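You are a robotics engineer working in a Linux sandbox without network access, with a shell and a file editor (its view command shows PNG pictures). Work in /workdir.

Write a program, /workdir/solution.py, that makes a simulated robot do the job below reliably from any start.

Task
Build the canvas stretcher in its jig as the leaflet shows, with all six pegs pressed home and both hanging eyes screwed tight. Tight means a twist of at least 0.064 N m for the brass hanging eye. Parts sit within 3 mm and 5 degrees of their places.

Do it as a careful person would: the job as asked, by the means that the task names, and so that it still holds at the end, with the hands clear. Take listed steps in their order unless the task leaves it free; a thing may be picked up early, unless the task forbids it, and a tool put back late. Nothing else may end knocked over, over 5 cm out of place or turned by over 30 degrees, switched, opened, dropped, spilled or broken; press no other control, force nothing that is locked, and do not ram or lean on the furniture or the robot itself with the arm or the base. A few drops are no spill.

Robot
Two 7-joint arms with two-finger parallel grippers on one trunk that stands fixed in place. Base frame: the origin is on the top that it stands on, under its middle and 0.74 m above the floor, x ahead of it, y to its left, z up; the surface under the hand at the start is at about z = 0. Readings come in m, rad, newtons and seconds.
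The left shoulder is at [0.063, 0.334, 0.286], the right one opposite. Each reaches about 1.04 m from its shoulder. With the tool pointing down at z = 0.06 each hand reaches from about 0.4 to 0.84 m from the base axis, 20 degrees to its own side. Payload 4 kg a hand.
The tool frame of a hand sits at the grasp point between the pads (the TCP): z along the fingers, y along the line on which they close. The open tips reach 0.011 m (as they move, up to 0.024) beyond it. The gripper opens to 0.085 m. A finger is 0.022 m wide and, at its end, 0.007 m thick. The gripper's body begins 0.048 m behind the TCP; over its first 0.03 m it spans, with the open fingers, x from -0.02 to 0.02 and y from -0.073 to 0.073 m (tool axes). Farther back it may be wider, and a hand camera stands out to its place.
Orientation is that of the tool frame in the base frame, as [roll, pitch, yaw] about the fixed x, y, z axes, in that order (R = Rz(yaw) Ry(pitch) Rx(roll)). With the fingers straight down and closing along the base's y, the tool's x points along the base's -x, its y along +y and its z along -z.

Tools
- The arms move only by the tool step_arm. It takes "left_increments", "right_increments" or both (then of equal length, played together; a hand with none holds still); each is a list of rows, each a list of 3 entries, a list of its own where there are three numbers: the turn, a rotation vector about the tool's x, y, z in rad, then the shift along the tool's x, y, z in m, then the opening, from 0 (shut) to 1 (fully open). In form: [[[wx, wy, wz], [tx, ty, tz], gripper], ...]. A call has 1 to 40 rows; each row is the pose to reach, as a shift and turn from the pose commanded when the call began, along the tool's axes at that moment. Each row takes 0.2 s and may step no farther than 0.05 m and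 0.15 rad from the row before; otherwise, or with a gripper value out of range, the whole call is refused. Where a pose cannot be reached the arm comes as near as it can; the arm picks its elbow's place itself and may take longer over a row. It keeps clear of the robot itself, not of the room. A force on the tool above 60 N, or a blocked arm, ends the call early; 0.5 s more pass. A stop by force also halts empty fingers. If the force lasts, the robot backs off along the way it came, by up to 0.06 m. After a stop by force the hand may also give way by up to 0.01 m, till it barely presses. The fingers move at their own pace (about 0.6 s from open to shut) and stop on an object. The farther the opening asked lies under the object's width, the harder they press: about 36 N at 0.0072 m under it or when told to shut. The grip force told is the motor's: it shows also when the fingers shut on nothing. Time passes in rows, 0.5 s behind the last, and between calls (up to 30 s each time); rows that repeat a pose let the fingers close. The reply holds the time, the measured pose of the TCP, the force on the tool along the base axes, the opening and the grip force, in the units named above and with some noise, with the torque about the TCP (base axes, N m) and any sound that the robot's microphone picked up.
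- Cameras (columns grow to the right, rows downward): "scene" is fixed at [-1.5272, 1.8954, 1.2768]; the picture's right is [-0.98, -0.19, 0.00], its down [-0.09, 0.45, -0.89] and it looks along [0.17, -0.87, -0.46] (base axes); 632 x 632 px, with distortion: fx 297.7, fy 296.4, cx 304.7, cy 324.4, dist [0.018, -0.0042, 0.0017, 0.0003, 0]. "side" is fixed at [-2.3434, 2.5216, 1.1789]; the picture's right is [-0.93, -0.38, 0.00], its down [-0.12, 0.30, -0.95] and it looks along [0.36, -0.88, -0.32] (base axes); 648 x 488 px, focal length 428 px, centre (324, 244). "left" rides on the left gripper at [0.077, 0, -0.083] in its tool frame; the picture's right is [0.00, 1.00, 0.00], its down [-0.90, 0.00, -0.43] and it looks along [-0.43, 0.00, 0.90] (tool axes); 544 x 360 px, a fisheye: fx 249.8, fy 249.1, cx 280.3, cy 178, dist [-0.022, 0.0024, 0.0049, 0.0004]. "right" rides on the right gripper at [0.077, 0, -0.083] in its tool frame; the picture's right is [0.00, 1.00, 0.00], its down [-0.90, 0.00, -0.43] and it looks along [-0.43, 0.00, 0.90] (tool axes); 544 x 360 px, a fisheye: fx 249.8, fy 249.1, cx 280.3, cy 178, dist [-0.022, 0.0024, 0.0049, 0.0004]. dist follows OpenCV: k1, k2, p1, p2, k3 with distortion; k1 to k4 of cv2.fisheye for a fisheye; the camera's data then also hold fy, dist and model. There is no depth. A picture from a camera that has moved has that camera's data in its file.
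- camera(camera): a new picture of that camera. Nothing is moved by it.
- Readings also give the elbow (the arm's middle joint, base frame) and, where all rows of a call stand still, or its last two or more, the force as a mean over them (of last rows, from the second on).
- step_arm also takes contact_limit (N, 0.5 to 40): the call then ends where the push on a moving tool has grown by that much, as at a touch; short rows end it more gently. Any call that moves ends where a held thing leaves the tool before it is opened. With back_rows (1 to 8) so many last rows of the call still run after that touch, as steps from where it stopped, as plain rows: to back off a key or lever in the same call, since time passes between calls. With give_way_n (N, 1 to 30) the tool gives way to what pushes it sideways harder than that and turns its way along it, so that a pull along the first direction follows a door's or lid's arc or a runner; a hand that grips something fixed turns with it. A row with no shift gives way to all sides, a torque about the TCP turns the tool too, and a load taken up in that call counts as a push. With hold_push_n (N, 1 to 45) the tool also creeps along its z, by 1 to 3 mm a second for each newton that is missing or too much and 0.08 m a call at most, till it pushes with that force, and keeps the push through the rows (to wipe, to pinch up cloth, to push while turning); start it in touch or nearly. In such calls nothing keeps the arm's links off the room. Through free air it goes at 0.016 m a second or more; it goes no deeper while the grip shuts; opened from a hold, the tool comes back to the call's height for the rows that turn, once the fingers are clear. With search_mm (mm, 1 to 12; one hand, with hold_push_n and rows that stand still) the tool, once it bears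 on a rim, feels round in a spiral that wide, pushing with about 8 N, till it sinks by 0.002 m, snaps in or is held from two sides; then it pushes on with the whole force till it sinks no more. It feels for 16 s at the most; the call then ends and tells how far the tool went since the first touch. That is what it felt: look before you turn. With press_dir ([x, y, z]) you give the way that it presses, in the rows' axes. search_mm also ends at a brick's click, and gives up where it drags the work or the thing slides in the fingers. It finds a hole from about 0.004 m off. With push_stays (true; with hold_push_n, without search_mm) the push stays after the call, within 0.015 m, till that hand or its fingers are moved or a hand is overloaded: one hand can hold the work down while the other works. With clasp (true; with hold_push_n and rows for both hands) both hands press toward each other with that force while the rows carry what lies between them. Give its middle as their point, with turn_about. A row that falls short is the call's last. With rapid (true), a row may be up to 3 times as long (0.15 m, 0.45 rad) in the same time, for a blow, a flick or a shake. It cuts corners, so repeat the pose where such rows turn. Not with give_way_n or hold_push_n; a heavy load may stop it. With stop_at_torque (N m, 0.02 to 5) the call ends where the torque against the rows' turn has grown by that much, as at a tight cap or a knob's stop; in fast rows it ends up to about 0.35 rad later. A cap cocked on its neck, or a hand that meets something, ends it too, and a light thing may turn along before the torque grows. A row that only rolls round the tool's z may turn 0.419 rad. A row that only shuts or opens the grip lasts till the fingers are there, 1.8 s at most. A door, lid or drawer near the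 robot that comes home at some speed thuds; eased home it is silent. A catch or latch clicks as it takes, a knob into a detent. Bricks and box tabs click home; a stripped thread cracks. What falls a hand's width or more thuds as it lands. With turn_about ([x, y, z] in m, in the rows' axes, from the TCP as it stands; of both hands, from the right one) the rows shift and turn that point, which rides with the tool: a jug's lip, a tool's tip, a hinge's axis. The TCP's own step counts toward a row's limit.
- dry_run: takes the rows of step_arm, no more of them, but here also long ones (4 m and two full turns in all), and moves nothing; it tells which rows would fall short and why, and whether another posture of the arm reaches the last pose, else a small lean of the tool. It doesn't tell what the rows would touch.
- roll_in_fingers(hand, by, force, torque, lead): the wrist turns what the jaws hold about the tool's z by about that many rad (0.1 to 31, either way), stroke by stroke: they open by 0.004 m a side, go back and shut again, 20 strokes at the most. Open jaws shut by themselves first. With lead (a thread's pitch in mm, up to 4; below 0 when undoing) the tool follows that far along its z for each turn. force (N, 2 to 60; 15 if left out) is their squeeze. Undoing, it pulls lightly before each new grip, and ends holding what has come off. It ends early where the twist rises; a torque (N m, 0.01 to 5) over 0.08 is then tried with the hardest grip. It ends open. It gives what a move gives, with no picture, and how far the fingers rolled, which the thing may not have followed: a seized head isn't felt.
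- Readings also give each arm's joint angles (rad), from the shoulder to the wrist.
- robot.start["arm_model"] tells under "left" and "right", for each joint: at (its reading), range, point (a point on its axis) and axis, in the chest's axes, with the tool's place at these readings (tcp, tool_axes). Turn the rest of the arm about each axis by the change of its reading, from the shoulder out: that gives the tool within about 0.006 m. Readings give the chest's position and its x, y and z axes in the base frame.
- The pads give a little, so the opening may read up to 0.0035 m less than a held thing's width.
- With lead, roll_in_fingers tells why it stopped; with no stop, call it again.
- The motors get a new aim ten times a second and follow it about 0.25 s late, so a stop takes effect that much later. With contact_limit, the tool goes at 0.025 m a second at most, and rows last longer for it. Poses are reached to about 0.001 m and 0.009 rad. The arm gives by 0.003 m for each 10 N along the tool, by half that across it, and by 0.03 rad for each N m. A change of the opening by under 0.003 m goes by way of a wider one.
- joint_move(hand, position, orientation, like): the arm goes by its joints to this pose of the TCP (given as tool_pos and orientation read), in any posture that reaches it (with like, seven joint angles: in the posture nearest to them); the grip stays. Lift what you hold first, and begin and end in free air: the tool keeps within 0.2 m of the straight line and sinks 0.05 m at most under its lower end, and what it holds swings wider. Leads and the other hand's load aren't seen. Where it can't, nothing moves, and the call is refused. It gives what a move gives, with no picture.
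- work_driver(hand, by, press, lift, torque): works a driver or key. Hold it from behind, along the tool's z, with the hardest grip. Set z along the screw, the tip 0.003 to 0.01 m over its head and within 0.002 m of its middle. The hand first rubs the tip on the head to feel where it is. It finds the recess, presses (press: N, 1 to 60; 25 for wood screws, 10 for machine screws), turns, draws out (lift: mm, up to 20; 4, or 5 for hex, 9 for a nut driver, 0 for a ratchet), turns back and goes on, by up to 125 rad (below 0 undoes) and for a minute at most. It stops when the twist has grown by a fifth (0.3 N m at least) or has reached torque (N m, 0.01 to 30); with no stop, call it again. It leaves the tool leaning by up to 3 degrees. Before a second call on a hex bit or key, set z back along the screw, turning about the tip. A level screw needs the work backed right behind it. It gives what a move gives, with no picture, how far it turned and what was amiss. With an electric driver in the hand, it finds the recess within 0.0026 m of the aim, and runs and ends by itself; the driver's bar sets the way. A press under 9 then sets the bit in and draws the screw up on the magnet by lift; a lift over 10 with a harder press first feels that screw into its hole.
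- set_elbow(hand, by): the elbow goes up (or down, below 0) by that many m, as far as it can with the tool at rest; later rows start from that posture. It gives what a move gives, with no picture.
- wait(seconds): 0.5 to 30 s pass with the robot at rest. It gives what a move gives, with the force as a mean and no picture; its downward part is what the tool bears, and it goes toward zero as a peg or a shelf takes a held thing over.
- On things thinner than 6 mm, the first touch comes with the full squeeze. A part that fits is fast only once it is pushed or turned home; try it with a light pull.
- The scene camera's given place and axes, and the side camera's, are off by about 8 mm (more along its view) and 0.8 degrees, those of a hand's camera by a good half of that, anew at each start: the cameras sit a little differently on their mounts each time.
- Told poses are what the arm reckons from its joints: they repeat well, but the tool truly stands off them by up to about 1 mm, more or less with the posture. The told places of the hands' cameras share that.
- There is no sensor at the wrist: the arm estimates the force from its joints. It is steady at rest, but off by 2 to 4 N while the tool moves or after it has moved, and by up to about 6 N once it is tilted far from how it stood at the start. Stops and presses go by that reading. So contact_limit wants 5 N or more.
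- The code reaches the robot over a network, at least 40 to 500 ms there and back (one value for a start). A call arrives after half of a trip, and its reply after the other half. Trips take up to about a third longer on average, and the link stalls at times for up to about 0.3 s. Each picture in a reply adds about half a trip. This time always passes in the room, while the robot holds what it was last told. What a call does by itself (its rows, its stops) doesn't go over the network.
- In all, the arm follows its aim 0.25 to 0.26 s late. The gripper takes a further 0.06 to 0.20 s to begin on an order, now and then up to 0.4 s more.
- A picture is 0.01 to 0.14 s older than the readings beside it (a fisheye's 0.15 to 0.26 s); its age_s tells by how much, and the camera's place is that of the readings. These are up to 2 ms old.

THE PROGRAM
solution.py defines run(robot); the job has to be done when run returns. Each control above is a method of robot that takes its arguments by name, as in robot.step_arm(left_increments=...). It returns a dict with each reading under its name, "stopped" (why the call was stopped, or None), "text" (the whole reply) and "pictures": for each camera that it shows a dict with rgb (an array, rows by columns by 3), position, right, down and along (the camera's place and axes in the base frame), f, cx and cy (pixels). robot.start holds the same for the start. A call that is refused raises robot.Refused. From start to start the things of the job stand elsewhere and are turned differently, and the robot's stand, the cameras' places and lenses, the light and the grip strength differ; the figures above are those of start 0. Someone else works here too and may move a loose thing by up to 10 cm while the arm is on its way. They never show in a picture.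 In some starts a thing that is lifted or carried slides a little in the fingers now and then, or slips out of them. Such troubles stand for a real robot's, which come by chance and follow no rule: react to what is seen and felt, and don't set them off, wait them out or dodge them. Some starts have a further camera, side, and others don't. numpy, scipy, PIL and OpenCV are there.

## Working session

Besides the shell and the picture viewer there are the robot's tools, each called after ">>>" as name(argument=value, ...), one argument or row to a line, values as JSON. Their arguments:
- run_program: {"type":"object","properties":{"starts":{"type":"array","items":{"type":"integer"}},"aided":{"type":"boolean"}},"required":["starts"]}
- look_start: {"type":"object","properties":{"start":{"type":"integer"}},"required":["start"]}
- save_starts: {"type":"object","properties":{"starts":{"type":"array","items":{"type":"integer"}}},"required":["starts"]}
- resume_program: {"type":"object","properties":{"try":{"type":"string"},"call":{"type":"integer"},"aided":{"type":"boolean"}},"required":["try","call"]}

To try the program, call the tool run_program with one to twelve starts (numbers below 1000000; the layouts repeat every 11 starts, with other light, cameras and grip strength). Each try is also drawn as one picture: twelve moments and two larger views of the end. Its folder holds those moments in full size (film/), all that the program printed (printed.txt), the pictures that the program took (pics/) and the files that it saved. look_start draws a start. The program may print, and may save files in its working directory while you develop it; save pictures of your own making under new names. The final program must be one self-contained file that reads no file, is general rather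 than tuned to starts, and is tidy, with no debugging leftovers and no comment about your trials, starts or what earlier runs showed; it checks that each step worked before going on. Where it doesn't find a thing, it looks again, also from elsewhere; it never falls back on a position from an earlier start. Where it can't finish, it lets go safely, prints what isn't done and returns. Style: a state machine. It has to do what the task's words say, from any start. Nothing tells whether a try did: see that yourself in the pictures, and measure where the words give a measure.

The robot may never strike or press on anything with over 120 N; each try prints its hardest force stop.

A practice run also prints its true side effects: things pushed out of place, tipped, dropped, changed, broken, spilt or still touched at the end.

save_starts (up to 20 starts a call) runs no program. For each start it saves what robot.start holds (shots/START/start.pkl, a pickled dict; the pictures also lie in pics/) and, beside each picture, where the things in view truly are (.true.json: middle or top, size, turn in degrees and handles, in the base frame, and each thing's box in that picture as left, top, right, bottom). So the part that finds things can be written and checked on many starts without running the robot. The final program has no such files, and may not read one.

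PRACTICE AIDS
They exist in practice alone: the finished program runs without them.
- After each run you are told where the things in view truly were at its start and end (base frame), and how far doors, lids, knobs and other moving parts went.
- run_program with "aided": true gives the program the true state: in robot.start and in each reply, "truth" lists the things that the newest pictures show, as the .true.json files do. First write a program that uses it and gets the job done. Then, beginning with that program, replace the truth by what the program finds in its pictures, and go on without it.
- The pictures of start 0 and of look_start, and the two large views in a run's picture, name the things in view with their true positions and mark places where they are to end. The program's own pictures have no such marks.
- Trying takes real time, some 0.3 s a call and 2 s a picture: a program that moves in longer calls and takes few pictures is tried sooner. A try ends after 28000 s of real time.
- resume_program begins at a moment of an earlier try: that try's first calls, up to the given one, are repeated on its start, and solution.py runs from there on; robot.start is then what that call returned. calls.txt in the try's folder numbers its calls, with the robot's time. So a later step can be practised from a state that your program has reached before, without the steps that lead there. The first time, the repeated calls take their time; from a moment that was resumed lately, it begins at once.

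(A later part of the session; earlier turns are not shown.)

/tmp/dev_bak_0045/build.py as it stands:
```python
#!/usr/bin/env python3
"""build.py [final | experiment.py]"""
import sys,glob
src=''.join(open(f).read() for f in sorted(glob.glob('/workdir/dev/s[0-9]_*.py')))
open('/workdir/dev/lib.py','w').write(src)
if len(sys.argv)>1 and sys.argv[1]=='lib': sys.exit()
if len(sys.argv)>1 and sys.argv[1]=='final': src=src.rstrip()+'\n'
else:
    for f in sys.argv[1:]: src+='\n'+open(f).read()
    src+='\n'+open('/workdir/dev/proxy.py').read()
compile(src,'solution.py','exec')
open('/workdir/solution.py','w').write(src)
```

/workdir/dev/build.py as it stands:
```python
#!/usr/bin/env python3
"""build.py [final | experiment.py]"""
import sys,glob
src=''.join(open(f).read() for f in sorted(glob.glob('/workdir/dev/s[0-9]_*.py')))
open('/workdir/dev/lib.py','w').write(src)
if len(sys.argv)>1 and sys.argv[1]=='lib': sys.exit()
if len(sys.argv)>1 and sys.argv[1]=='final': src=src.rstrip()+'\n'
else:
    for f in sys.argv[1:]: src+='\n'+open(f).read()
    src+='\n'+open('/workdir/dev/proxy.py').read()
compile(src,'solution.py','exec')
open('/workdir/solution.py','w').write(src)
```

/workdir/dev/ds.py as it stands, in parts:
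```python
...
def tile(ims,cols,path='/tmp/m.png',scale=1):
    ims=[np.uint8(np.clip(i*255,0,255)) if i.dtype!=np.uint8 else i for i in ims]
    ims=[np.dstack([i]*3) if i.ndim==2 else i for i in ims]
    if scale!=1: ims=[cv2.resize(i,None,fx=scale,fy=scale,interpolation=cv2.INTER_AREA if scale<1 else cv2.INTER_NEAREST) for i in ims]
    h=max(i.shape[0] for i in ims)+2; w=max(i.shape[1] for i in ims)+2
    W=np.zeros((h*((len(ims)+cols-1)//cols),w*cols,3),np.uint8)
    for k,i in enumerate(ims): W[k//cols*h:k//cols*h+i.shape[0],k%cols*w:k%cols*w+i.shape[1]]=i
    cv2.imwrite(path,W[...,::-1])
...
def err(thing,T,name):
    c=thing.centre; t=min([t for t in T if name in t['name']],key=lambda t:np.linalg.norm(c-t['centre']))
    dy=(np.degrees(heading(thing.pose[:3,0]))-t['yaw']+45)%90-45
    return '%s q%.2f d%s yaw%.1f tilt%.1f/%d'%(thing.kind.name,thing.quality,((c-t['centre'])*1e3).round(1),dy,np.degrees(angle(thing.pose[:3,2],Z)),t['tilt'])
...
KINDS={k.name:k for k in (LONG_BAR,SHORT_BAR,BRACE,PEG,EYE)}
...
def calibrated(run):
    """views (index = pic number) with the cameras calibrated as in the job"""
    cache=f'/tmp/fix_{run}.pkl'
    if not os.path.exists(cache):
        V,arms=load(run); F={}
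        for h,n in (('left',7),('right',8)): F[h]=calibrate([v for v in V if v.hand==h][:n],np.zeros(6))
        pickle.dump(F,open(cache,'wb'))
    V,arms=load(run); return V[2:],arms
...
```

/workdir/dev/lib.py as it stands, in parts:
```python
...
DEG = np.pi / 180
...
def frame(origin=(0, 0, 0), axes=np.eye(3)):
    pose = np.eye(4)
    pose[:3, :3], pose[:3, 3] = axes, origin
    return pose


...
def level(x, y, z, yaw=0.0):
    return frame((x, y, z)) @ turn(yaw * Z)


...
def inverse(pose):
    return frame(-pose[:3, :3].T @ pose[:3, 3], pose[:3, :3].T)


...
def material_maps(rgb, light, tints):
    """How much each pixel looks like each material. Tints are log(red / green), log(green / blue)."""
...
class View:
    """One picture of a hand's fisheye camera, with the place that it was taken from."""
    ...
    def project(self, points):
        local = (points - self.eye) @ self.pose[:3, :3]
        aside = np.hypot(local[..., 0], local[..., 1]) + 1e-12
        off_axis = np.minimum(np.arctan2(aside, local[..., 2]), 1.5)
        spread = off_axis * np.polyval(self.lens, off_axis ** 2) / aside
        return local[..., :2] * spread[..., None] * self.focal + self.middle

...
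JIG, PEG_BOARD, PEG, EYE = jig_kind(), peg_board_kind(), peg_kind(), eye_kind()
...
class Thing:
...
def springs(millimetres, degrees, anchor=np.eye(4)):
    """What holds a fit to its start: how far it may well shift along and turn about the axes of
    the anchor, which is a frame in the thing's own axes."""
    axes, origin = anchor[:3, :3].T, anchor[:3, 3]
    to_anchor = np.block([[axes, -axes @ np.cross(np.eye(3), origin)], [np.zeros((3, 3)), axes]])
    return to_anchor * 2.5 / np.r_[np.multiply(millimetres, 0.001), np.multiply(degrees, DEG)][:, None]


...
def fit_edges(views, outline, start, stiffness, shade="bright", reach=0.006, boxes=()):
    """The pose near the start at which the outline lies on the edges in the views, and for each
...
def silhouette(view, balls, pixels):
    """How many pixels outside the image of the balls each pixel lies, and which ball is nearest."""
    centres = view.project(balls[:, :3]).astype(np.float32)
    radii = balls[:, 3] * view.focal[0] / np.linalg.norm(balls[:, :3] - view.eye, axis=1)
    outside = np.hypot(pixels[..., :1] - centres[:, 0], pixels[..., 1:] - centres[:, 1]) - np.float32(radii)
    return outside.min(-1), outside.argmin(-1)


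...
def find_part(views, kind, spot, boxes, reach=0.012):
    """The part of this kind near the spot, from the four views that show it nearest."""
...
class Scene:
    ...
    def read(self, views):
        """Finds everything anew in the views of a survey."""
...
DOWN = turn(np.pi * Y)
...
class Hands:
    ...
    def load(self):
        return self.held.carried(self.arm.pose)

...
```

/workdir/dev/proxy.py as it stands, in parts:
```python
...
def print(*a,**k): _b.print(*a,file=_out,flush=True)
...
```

```bash
cd /workdir; dev/show 020_start25 | sed -n '/#640 /,/#706 /p' | grep -vE "stopped in row" | grep -E "==|grasp|examined|fit eye|touch_down|reach|pic" | cut -c1-150 | head -50
```

```text
     >> right hand out of reach, approached as far as the arm can: row 5 (row 5: joint 6 at its end (1 is at the shoulder); short by 0.004 m and 0.035
    touch_down ends 9.4 above, off [ 2.4 -0.5]
     >> right hand out of reach, approached as far as the arm can: row 1 (row 1: joint 6 at its end (1 is at the shoulder); short by 0.009 m and 0.105
     >> right hand out of reach, approached as far as the arm can: row 1 (row 1: joint 6 at its end (1 is at the shoulder); short by 0.006 m and 0.07 
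     >> right hand out of reach, approached as far as the arm can: row 1 (row 1: joint 6 at its end (1 is at the shoulder); short by 0.006 m and 0.07 
     >> right hand out of reach, approached as far as the arm can: row 3 (row 3: joint 6 at its end (1 is at the shoulder); short by 0.003 m and 0.035
    touch_down ends 2.4 above, off [-7.5 -1.4]
     >> right hand out of reach, approached as far as the arm can: row 1 (row 1: joint 6 at its end (1 is at the shoulder); short by 0.008 m and 0.105
     >> right hand out of reach, approached as far as the arm can: row 1 (row 1: joint 6 at its end (1 is at the shoulder); short by 0.005 m and 0.07 
     >> right hand out of reach, approached as far as the arm can: row 1 (row 1: joint 6 at its end (1 is at the shoulder); short by 0.005 m and 0.07 
     >> right hand out of reach, approached as far as the arm can: row 3 (row 3: joint 6 at its end (1 is at the shoulder); short by 0.005 m and 0.035
    touch_down ends 1.1 above, off [-6.5 -3.3]
     >> right hand out of reach, approached as far as the arm can: row 1 (row 1: joint 6 at its end (1 is at the shoulder); short by 0.009 m and 0.087
     >> right hand out of reach, approached as far as the arm can: row 1 (row 1: joint 6 at its end (1 is at the shoulder); short by 0.006 m and 0.07 
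     >> right hand out of reach, approached as far as the arm can: row 1 (row 1: joint 6 at its end (1 is at the shoulder); short by 0.006 m and 0.07 
     >> right hand out of reach, approached as far as the arm can: row 3 (row 3: joint 6 at its end (1 is at the shoulder); short by 0.003 m and 0.035
    touch_down ends 1.1 above, off [-4.2 -6.2]
     >> right hand out of reach, approached as far as the arm can: row 1 (row 1: joint 6 at its end (1 is at the shoulder); short by 0.008 m and 0.087
     >> right hand out of reach, approached as far as the arm can: row 1 (row 1: joint 6 at its end (1 is at the shoulder); short by 0.006 m and 0.07 
     >> right hand out of reach, approached as far as the arm can: row 1 (row 1: joint 6 at its end (1 is at the shoulder); short by 0.006 m and 0.07 
     >> right hand out of reach, approached as far as the arm can: row 3 (row 3: joint 6 at its end (1 is at the shoulder); short by 0.004 m and 0.035
    touch_down ends 1.7 above, off [-5.2 -6.1]
     >> right hand out of reach, approached as far as the arm can: row 1 (row 1: joint 6 at its end (1 is at the shoulder); short by 0.006 m and 0.087
     >> right hand out of reach, approached as far as the arm can: row 1 (row 1: joint 6 at its end (1 is at the shoulder); short by 0.005 m and 0.052
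     >> right hand out of reach, approached as far as the arm can: row 1 (row 1: joint 6 at its end (1 is at the shoulder); short by 0.005 m and 0.052
     >> right hand out of reach, approached as far as the arm can: row 3 (row 3: joint 6 at its end (1 is at the shoulder); short by 0.003 m and 0.052
    touch_down ends 0.4 above, off [-2.1 -3.7]
  #669 camera r pic 131
    fit eye q0.91 [347.3  75.4  90.6] yaw20.5 tilt5.1 | err [-0.7  1.4  2.6] true yaw 19 tilt 7 moved [ 0.2 -0.3 -0.5]
    fit eye q0.90 [347.2  75.8  91.2] yaw20.2 tilt6.0 | err [-0.8  1.8  3.2] true yaw 19 tilt 7 moved [ 1.1 -2.4 -0.6]
    fit eye q0.91 [347.3  76.   92. ] yaw21.0 tilt4.0 | err [-0.7  2.   4. ] true yaw 19 tilt 7 moved [-0.9  2.8  0.5]
    fit eye q0.92 [347.4  75.2  90. ] yaw20.4 tilt5.4 | err [-0.6  1.2  2. ] true yaw 19 tilt 7 moved [ 0.  -0.3 -0.6]
     >> right hand out of reach, approached as far as the arm can: row 1 (row 1: joint 6 at its end (1 is at the shoulder); short by 0.013 m and 0.052
     >> right hand out of reach, approached as far as the arm can: row 8 (row 8: joint 6 at its end (1 is at the shoulder); short by 0.003 m and 0.017
    touch_down ends 23.9 above, off [ 5.1 -1.8]
     >> right hand out of reach, approached as far as the arm can: row 1 (row 1: joint 6 at its end (1 is at the shoulder); short by 0.011 m and 0.087
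     >> right hand out of reach, approached as far as the arm can: row 1 (row 1: joint 6 at its end (1 is at the shoulder); short by 0.008 m and 0.052
     >> right hand out of reach, approached as far as the arm can: row 1 (row 1: joint 6 at its end (1 is at the shoulder); short by 0.008 m and 0.052
     >> right hand out of reach, approached as far as the arm can: row 3 (row 3: joint 6 at its end (1 is at the shoulder); short by 0.003 m and 0.035
    touch_down ends 3.0 above, off [-4.4 -8. ]
     >> right hand out of reach, approached as far as the arm can: row 1 (row 1: joint 6 at its end (1 is at the shoulder); short by 0.007 m and 0.087
     >> right hand out of reach, approached as far as the arm can: row 1 (row 1: joint 6 at its end (1 is at the shoulder); short by 0.005 m and 0.052
     >> right hand out of reach, approached as far as the arm can: row 1 (row 1: joint 6 at its end (1 is at the shoulder); short by 0.005 m and 0.052
     >> right hand out of reach, approached as far as the arm can: row 3 (row 3: joint 6 at its end (1 is at the shoulder); short by 0.003 m and 0.035
    touch_down ends 0.0 above, off [-3.6 -4.9]
     >> right hand out of reach, approached as far as the arm can: row 1 (row 1: joint 6 at its end (1 is at the shoulder); short by 0.011 m and 0.087
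     >> right hand out of reach, approached as far as the arm can: row 1 (row 1: joint 6 at its end (1 is at the shoulder); short by 0.008 m and 0.052
     >> right hand out of reach, approached as far as the arm can: row 1 (row 1: joint 6 at its end (1 is at the shoulder); short by 0.008 m and 0.052
     >> right hand out of reach, approached as far as the arm can: row 3 (row 3: joint 6 at its end (1 is at the shoulder); short by 0.004 m and 0.035
    touch_down ends 1.7 above, off [ -2.9 -11.1]
```

```bash
cd /workdir; cat > /tmp/a.py <<'E'
from ds import *
run='020_start30'
V,_=calibrated(run)
f=find_part([V[53],V[54]],PEG,np.array([0.358,-0.548,0.016]),[],0.02); print(err(f,V[54].truth,'wooden'))
ims=[];ms=[]
for i in (53,54,55):
    v=V[i]; c=np.int32(v.project(f.centre)); S=6; sl=(slice((c[1]-30)*S,(c[1]+30)*S),slice((c[0]-30)*S,(c[0]+30)*S))
    im=cv2.resize(v.rgb,None,fx=S,fy=S,interpolation=cv2.INTER_CUBIC)[sl].copy()
    px=np.float32(np.dstack(np.meshgrid((np.arange(60*S)+.5)/S-.5+c[0]-30,(np.arange(60*S)+.5)/S-.5+c[1]-30)))
    m=np.dstack([np.uint8(255*cv2.resize(v.maps['peg'],None,fx=S,fy=S,interpolation=cv2.INTER_NEAREST)[sl])]*3)
    for th,col in ((f,(0,0,255)),(Thing(PEG,frame((0.359,-0.548,0.0285))@DOWN),(255,0,0))):
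        o,_=silhouette(v,th.balls,px); im[np.abs(o)<0.08]=col; m[np.abs(o)<0.08]=col
    ims.append(im); ms.append(m)
tile(ims+ms,6,scale=0.75)
E
dev/py /tmp/a.py
```

```text
peg q0.84 d[-0.5 -0.4  3.2] yaw-23.6 tilt177.2/180
```

View /tmp/m.png

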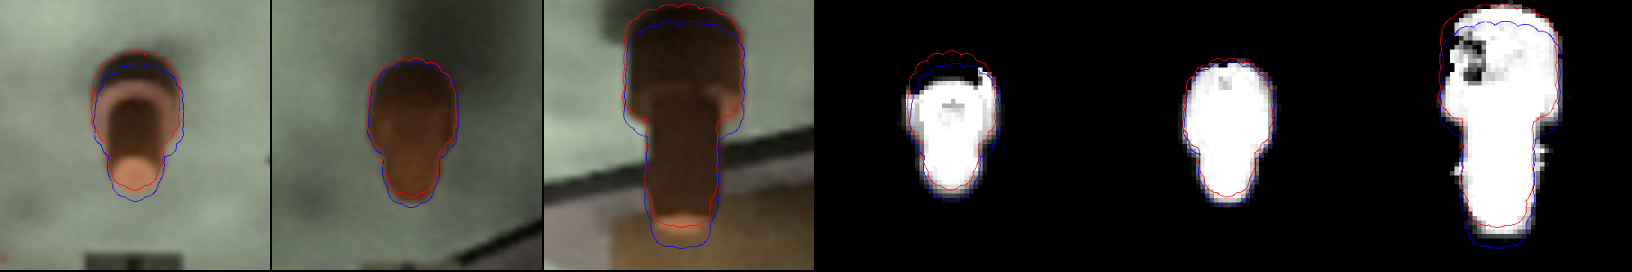

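```bash
cd /workdir; dev/show 020_start25 | awk '/== examine/{b=""} {b=b"\n"$0} /#644 /{print b; exit}' | grep -vE "stopped in row|^    (follow|regard|hole_in)" | cut -c1-160 | tail -42
```

```text
  #621 joint_move r  t 1254.8 [0.4889, -0.5001, 0.0934] F [-1.2, 0.0, 1.7] gap 0.0 18.2
  #623 camera r pic 128
    fit peg board q0.99 [ 342.8 -449.8   13.1] yaw-0.0 tilt0.0 | err [-10.2 -64.8   0.1] true yaw -90 tilt 0 moved [-0.1  0.2  0.1]
    examined eye q0.92 [ 489.1 -495.8    6.2] yaw-95.3 tilt72.7 | err [0.1 0.2 0.2] true yaw -95 tilt 75
== plan t 1256.1 call 623 right seat 12
    grasp cost 5.0 lean 20 gap 36 width 22 pad 9.0,2.0 seat 11
== pick t 1256.1 call 623 right seat 11
  #624 step_arm r  t 1259.3 [0.4887, -0.4999, 0.0934] F [-0.9, -0.4, 0.9] gap 0.036 0.0
  #625 joint_move r  t 1263.6 [0.4824, -0.4943, 0.0828] F [0.0, -0.3, 1.9] gap 0.036 0.0
  #627 camera r pic 129
    seen_again
    fit eye q0.92 [ 488.8 -495.4    6.9] yaw-95.9 tilt72.7 | err [-0.2  0.6  0.9] true yaw -95 tilt 75 moved [-0.3  0.4 -0. ]
  #628 step_arm r  t 1266.5 [0.4818, -0.4942, 0.0623] F [0.7, -0.9, 1.1] gap 0.036 0.0
  #629 step_arm r CL t 1269.9 [0.4827, -0.4944, 0.0372] F [-0.3, 0.0, 2.1] gap 0.036 0.0
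    touch_down ends -0.5 above, off [ 0.4 -0.4]
  #630 step_arm r  t 1271.1 [0.4828, -0.4944, 0.0374] F [-0.6, -0.2, 2.0] gap 0.036 0.1
  #631 step_arm r CL t 1272.7 [0.4831, -0.4944, 0.0314] F [-0.4, -0.1, 6.5] gap 0.036 0.0
    touch_down ends -1.3 above, off [ 0.8 -0.4]
  #632 step_arm r  t 1273.9 [0.484, -0.4926, 0.0318] F [0.4, 1.6, 7.7] gap 0.022 21.9
  #633 step_arm r  t 1275.2 [0.4826, -0.4942, 0.0802] F [-0.4, -1.6, 1.4] gap 0.022 21.9
== insert t 1275.2 call 633 right seat 11
  #634 joint_move r  t 1279.8 [0.5301, -0.1352, 0.0996] F [-0.7, -2.4, 0.5] gap 0.022 21.7
  #635 joint_move r  t 1282.9 [0.4021, 0.0427, 0.1022] F [0.9, -1.8, 0.2] gap 0.0217 21.7
  #636 joint_move r  t 1284.7 [0.3432, 0.0985, 0.0883] F [-1.4, -2.3, 0.0] gap 0.0217 22.1
  #638 camera r pic 130
    fit eye q0.85 [350.2  80.2  75.5] yaw18.9 tilt11.1 | err [-1.8  1.2  3.5] true yaw 16 tilt 18 moved [-0.9  2.9 -0.4]
    fit eye q0.89 [350.6  80.5  75.1] yaw18.5 tilt13.9 | err [-1.4  1.5  3.1] true yaw 16 tilt 18 moved [ 0.5  0.6 -1.2]
    fit eye q0.37 [352.8  73.3  77.1] yaw22.6 tilt18.9 | err [ 0.8 -5.7  5.1] true yaw 16 tilt 18 moved [ 0.8 -1.5  0.7]
    fit eye q0.91 [350.8  80.4  74.6] yaw17.8 tilt15.0 | err [-1.2  1.4  2.6] true yaw 16 tilt 18 moved [ 0.2 -0.1 -0.5]
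    fit jig q0.85 [349.3 -60.2  10.2] yaw0.0 tilt0.0 | err [-0.7 -0.2 -2.8] true yaw -90 tilt 0 moved [-1.7 -1.   1.7]
    fit short bar q1.00 [350.1  76.9  26.1] yaw0.0 tilt0.0 | err [ 0.1 -0.1  0.1] true yaw 0 tilt 0 moved [0.9 0.6 0.1]
  #639 step_arm r  t 1288.0 [0.3369, 0.0971, 0.0785] F [-0.6, -2.7, -0.3] gap 0.0217 21.9
     >> right hand out of reach, approached as far as the arm can: row 2 (row 2: joint 6 at its end (1 is at the shoulder); short by 0.009 m and 0.122 rad)
  #640 step_arm r CL t 1289.8 [0.3343, 0.0973, 0.0726] F [0.3, -3.0, -0.2] gap 0.0217 21.7
     >> right hand out of reach, approached as far as the arm can: row 5 (row 5: joint 6 at its end (1 is at the shoulder); short by 0.004 m and 0.035 rad)
    touch_down ends 9.4 above, off [ 2.4 -0.5]
  #641 step_arm r  t 1290.8 [0.3346, 0.0971, 0.0764] F [0.4, -2.8, -0.6] gap 0.0217 22.0
  #642 step_arm r  t 1292.7 [0.3349, 0.097, 0.0766] F [0.8, -3.0, -1.2] gap 0.0217 21.9
     >> right hand out of reach, approached as far as the arm can: row 1 (row 1: joint 6 at its end (1 is at the shoulder); short by 0.009 m and 0.105 rad)
  #643 step_arm r  t 1293.8 [0.3347, 0.0965, 0.0769] F [0.6, -3.2, -0.9] gap 0.0217 21.9
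     >> right hand out of reach, approached as far as the arm can: row 1 (row 1: joint 6 at its end (1 is at the shoulder); short by 0.006 m and 0.07 rad)
  #644 step_arm r  t 1294.8 [0.3347, 0.0966, 0.077] F [0.5, -3.3, -0.9] gap 0.0217 21.5
```

```bash
cd /workdir; cat > /tmp/b.py <<'E'
from ds import *
import re
D=[]
for run in ['016_start22','018_start14','018_start17','018_start19','018_start21','020_start25','020_start28','020_start30','020_start31']:
    t=open(f'/workdir/runs/{run}/out.txt').read()
    V,_=calibrated(run)
    for m in re.finditer(r'regard\n  #\d+ camera . pic (\d+)\n    fit (long bar|short bar|brace) q(\S+) \[([^\]]*)\] yaw(\S+) tilt(\S+) .*moved \[([^\]]*)\]\n    follow\n(?:    fit jig q\S+ \[([^\]]*)\] yaw(\S+))?((?:.*\n){1,9}?.*touch_down ends (\S+))?',t):
        v=V[int(m[1])]; c=np.array(m[4].split(),float)*1e-3-np.array(m[7].split(),float)*1e-3
        D.append((run,int(m[1]),m[2],c,float(m[5]),m[8] and np.array(m[8].split(),float),m[11],dict(rgb=v.rgb,tool=v.tool,gap=v.gap,pose=v.pose,focal=v.focal,middle=v.middle,lens=v.lens,free=v.free,cast=v.arm.cast,truth=v.truth)))
pickle.dump(D,open('/tmp/inhand.pkl','wb')); print(len(D))
E
dev/py /tmp/b.py; cat > /tmp/c.py <<'E'
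from ds import *
import lib
D=pickle.load(open('/tmp/inhand.pkl','rb'))
NAME={'long bar':'long','short bar':'short','brace':'narrow'}
R={}
for run,n,kind,c,yaw,jig,td,d in D:
    v=View.__new__(View); v.__dict__.update(d); v.eye=v.pose[:3,3]
    logs=np.log(cv2.GaussianBlur(v.rgb.astype(np.float32),(0,0),0.6)+8); light=logs[...,:2].mean(2); tints=-np.diff(logs)-d['cast']
    v.maps=material_maps(v.rgb,light,tints); v.maps['warm']=np.float32(tints.sum(-1)); v.maps['red']=np.float32(2*tints[...,0]); v.maps['both']=v.maps['warm']*0.7+0.5*v.maps['bright']
    st=level(*c,yaw*DEG)@frame((0,0,-0.009)); K=KINDS[kind]
    T=min([t for t in v.truth if NAME[kind] in t['name']],key=lambda t:np.linalg.norm(c-t['centre'])); tp=(np.diff(T['foot_top_z'])[0]-0.018)
    s=f'{run[4:]} {n} {kind:9s} td {td} tilt {T["tilt"]} ext {tp*1e3:.0f}'
    for shade in ('bright','warm','both'):
        pose,ag=fit_edges([v],K.outline,st,springs((8,1.5,1.5),(0.5,4,1),inverse(st)@v.tool),shade)
        f=Thing(K,pose); e=(f.centre-T['centre'])*1e3; q=np.nanmean(ag); R.setdefault(shade,[]).append([*e,np.degrees(pose[2,0]),q])
        s+=' | q%.2f %5.1f %5.1f %5.1f p%5.1f'%(q,*e,np.degrees(pose[2,0]))
    if kind=='long bar' or R['bright'][-1][-1]<0.7: print(s)
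for k,r in R.items(): r=np.array(r); print(k,np.sqrt((r**2).mean(0)).round(2),r[:,-1].min().round(2))
E
dev/py /tmp/c.py
```

```text
46
start22 14 long bar  td 3.2 tilt 1 ext 2 | q0.58  -0.6  -0.5   0.6 p  0.9 | q0.62  -0.4  -1.3   0.8 p  0.1 | q0.71  -0.5  -1.2   0.9 p  0.5
start22 17 long bar  td 7.7 tilt 2 ext 8 | q0.87   0.4  -0.6   1.8 p  1.6 | q0.51   0.5  -0.8   2.0 p  2.4 | q0.81   0.4  -0.7   1.9 p  1.6
start14 14 long bar  td 5.1 tilt 1 ext 2 | q0.73   0.4   0.0   0.3 p  0.1 | q0.37   0.1   1.6   0.0 p  0.2 | q0.69   0.2  -0.2   0.3 p  0.3
start14 17 long bar  td 6.0 tilt 3 ext 15 | q0.88  -0.6  -0.4   1.0 p  3.1 | q0.49  -0.4  -0.1   1.3 p  3.6 | q0.85  -0.5  -0.0   1.2 p  2.8
start17 14 long bar  td 4.8 tilt 0 ext 0 | q0.49  -1.1  -0.3   0.3 p  0.7 | q0.62  -0.9   0.6   0.1 p  0.0 | q0.80  -1.2   0.5   0.3 p  0.7
start17 17 long bar  td 4.9 tilt 1 ext 2 | q0.72  -0.8  -0.3  -0.2 p  0.9 | q0.53  -0.3  -0.0   0.1 p -0.5 | q0.81  -0.6  -0.2  -0.1 p  0.6
start17 26 brace     td 7.3 tilt 0 ext 0 | q0.64   0.2   0.0  -0.9 p  1.1 | q0.70  -0.3  -0.0  -0.5 p  0.4 | q0.68  -0.1   0.0  -0.8 p  0.9
start19 14 long bar  td 0.5 tilt 0 ext 1 | q0.77  -0.8   1.0   0.2 p -0.1 | q0.57  -1.0   3.1   0.3 p -0.1 | q0.85  -0.9   1.5   0.1 p  0.2
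start19 17 long bar  td 0.6 tilt 1 ext 1 | q0.86  -0.5   0.1   0.3 p -0.1 | q0.70  -0.1   0.1  -0.4 p  1.8 | q0.88  -0.4   0.1   0.3 p  0.4
start21 14 long bar  td 0.2 tilt 0 ext 2 | q0.67  -0.8  -0.0  -0.0 p -0.3 | q0.65  -1.1  -0.2   0.3 p -0.2 | q0.80  -0.8  -0.1   0.7 p -0.1
start21 17 long bar  td 5.7 tilt 2 ext 2 | q0.72   0.4  -0.1  -0.1 p  0.3 | q0.44   0.3  -0.1  -0.4 p -0.8 | q0.83   0.5  -0.0  -0.0 p  0.3
start25 14 long bar  td 0.1 tilt 1 ext 1 | q0.72  -0.2  -0.1   0.3 p  0.1 | q0.45  -0.7   1.0   0.1 p -0.4 | q0.84  -0.4  -0.1   0.4 p -0.0
start25 17 long bar  td 5.0 tilt 3 ext 2 | q0.58   0.5   0.4   0.3 p -1.1 | q0.59   0.6   0.3  -0.4 p  0.4 | q0.76   0.6   0.3  -0.2 p -0.1
start25 72 long bar  td 0.8 tilt 1 ext 1 | q0.85  -0.4  -0.7   0.7 p -0.2 | q0.48  -0.2  -1.0   1.5 p  1.7 | q0.81  -0.3  -0.9   1.0 p  0.3
start28 14 long bar  td 8.1 tilt 0 ext 1 | q0.51  -0.4  -0.9   1.0 p  0.4 | q0.46  -0.3  -0.3   0.5 p  2.5 | q0.60  -0.4  -0.5   0.5 p  1.0
start28 17 long bar  td 7.8 tilt 3 ext 2 | q0.65   0.6   0.6   1.1 p  0.2 | q0.46   0.8   0.7   1.1 p  0.6 | q0.71   0.8   0.8   1.0 p  0.2
start28 26 brace     td 0.7 tilt 0 ext 0 | q0.59  -0.4  -0.6   0.3 p  0.1 | q0.38  -0.1  -0.7   0.1 p -0.1 | q0.46  -0.3  -0.5   0.5 p -0.3
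start30 14 long bar  td 0.4 tilt 1 ext 1 | q0.70  -1.1   0.2   0.8 p -0.2 | q0.60  -1.3   1.2   1.4 p -1.4 | q0.94  -1.2   0.7   0.9 p -0.1
start30 17 long bar  td 5.1 tilt 0 ext 0 | q0.80  -0.8  -0.1   0.2 p  0.0 | q0.64  -0.8   0.7   0.0 p  1.5 | q0.93  -0.9   0.4   0.2 p  0.5
start31 14 long bar  td 1.4 tilt 1 ext 2 | q0.56   0.6   0.3   1.1 p -0.3 | q0.86   0.8   1.5   0.9 p -0.1 | q0.86   0.8   1.6   0.9 p -0.1
start31 17 long bar  td 8.6 tilt 2 ext 2 | q0.86   0.3  -0.2   0.8 p  0.1 | q0.74   0.6  -0.5  -0.1 p  2.1 | q0.90   0.6  -0.3  -0.1 p  1.2
bright [0.62 0.44 0.66 0.7  0.8 ] 0.49
warm [1.52 0.78 0.97 1.23 0.52] 0.37
both [0.85 0.57 0.75 0.78 0.75] 0.46
```

```bash
cd /workdir; wc -l dev/*.py; ls runs | tail -20
```

```text
    56 dev/base.py
    12 dev/build.py
    59 dev/cal0.py
    75 dev/ds.py
     2 dev/ed.py
  2063 dev/lib.py
    14 dev/mont.py
    91 dev/probe.py
    41 dev/proxy.py
   139 dev/s1_geometry.py
   380 dev/s2_arm.py
   213 dev/s3_camera.py
   135 dev/s4_shapes.py
   268 dev/s5_finders.py
   163 dev/s6_scene.py
   249 dev/s7_grasps.py
   144 dev/s8_hands.py
   372 dev/s9_job.py
    67 dev/vis0.py
    24 dev/x1.py
    32 dev/x2.py
     8 dev/x3.py
     9 dev/x4.py
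    17 dev/xbase.py
    29 dev/xs.py
    22 dev/xs2.py
  4684 total
013_start17
013_start18
013_start19
013_start20
013_start21
013_start22
013_start23
014_start18
015_start22
016_start22
017_start22
018_start14
018_start17
018_start19
018_start21
019_start19
020_start25
020_start28
020_start30
020_start31
```

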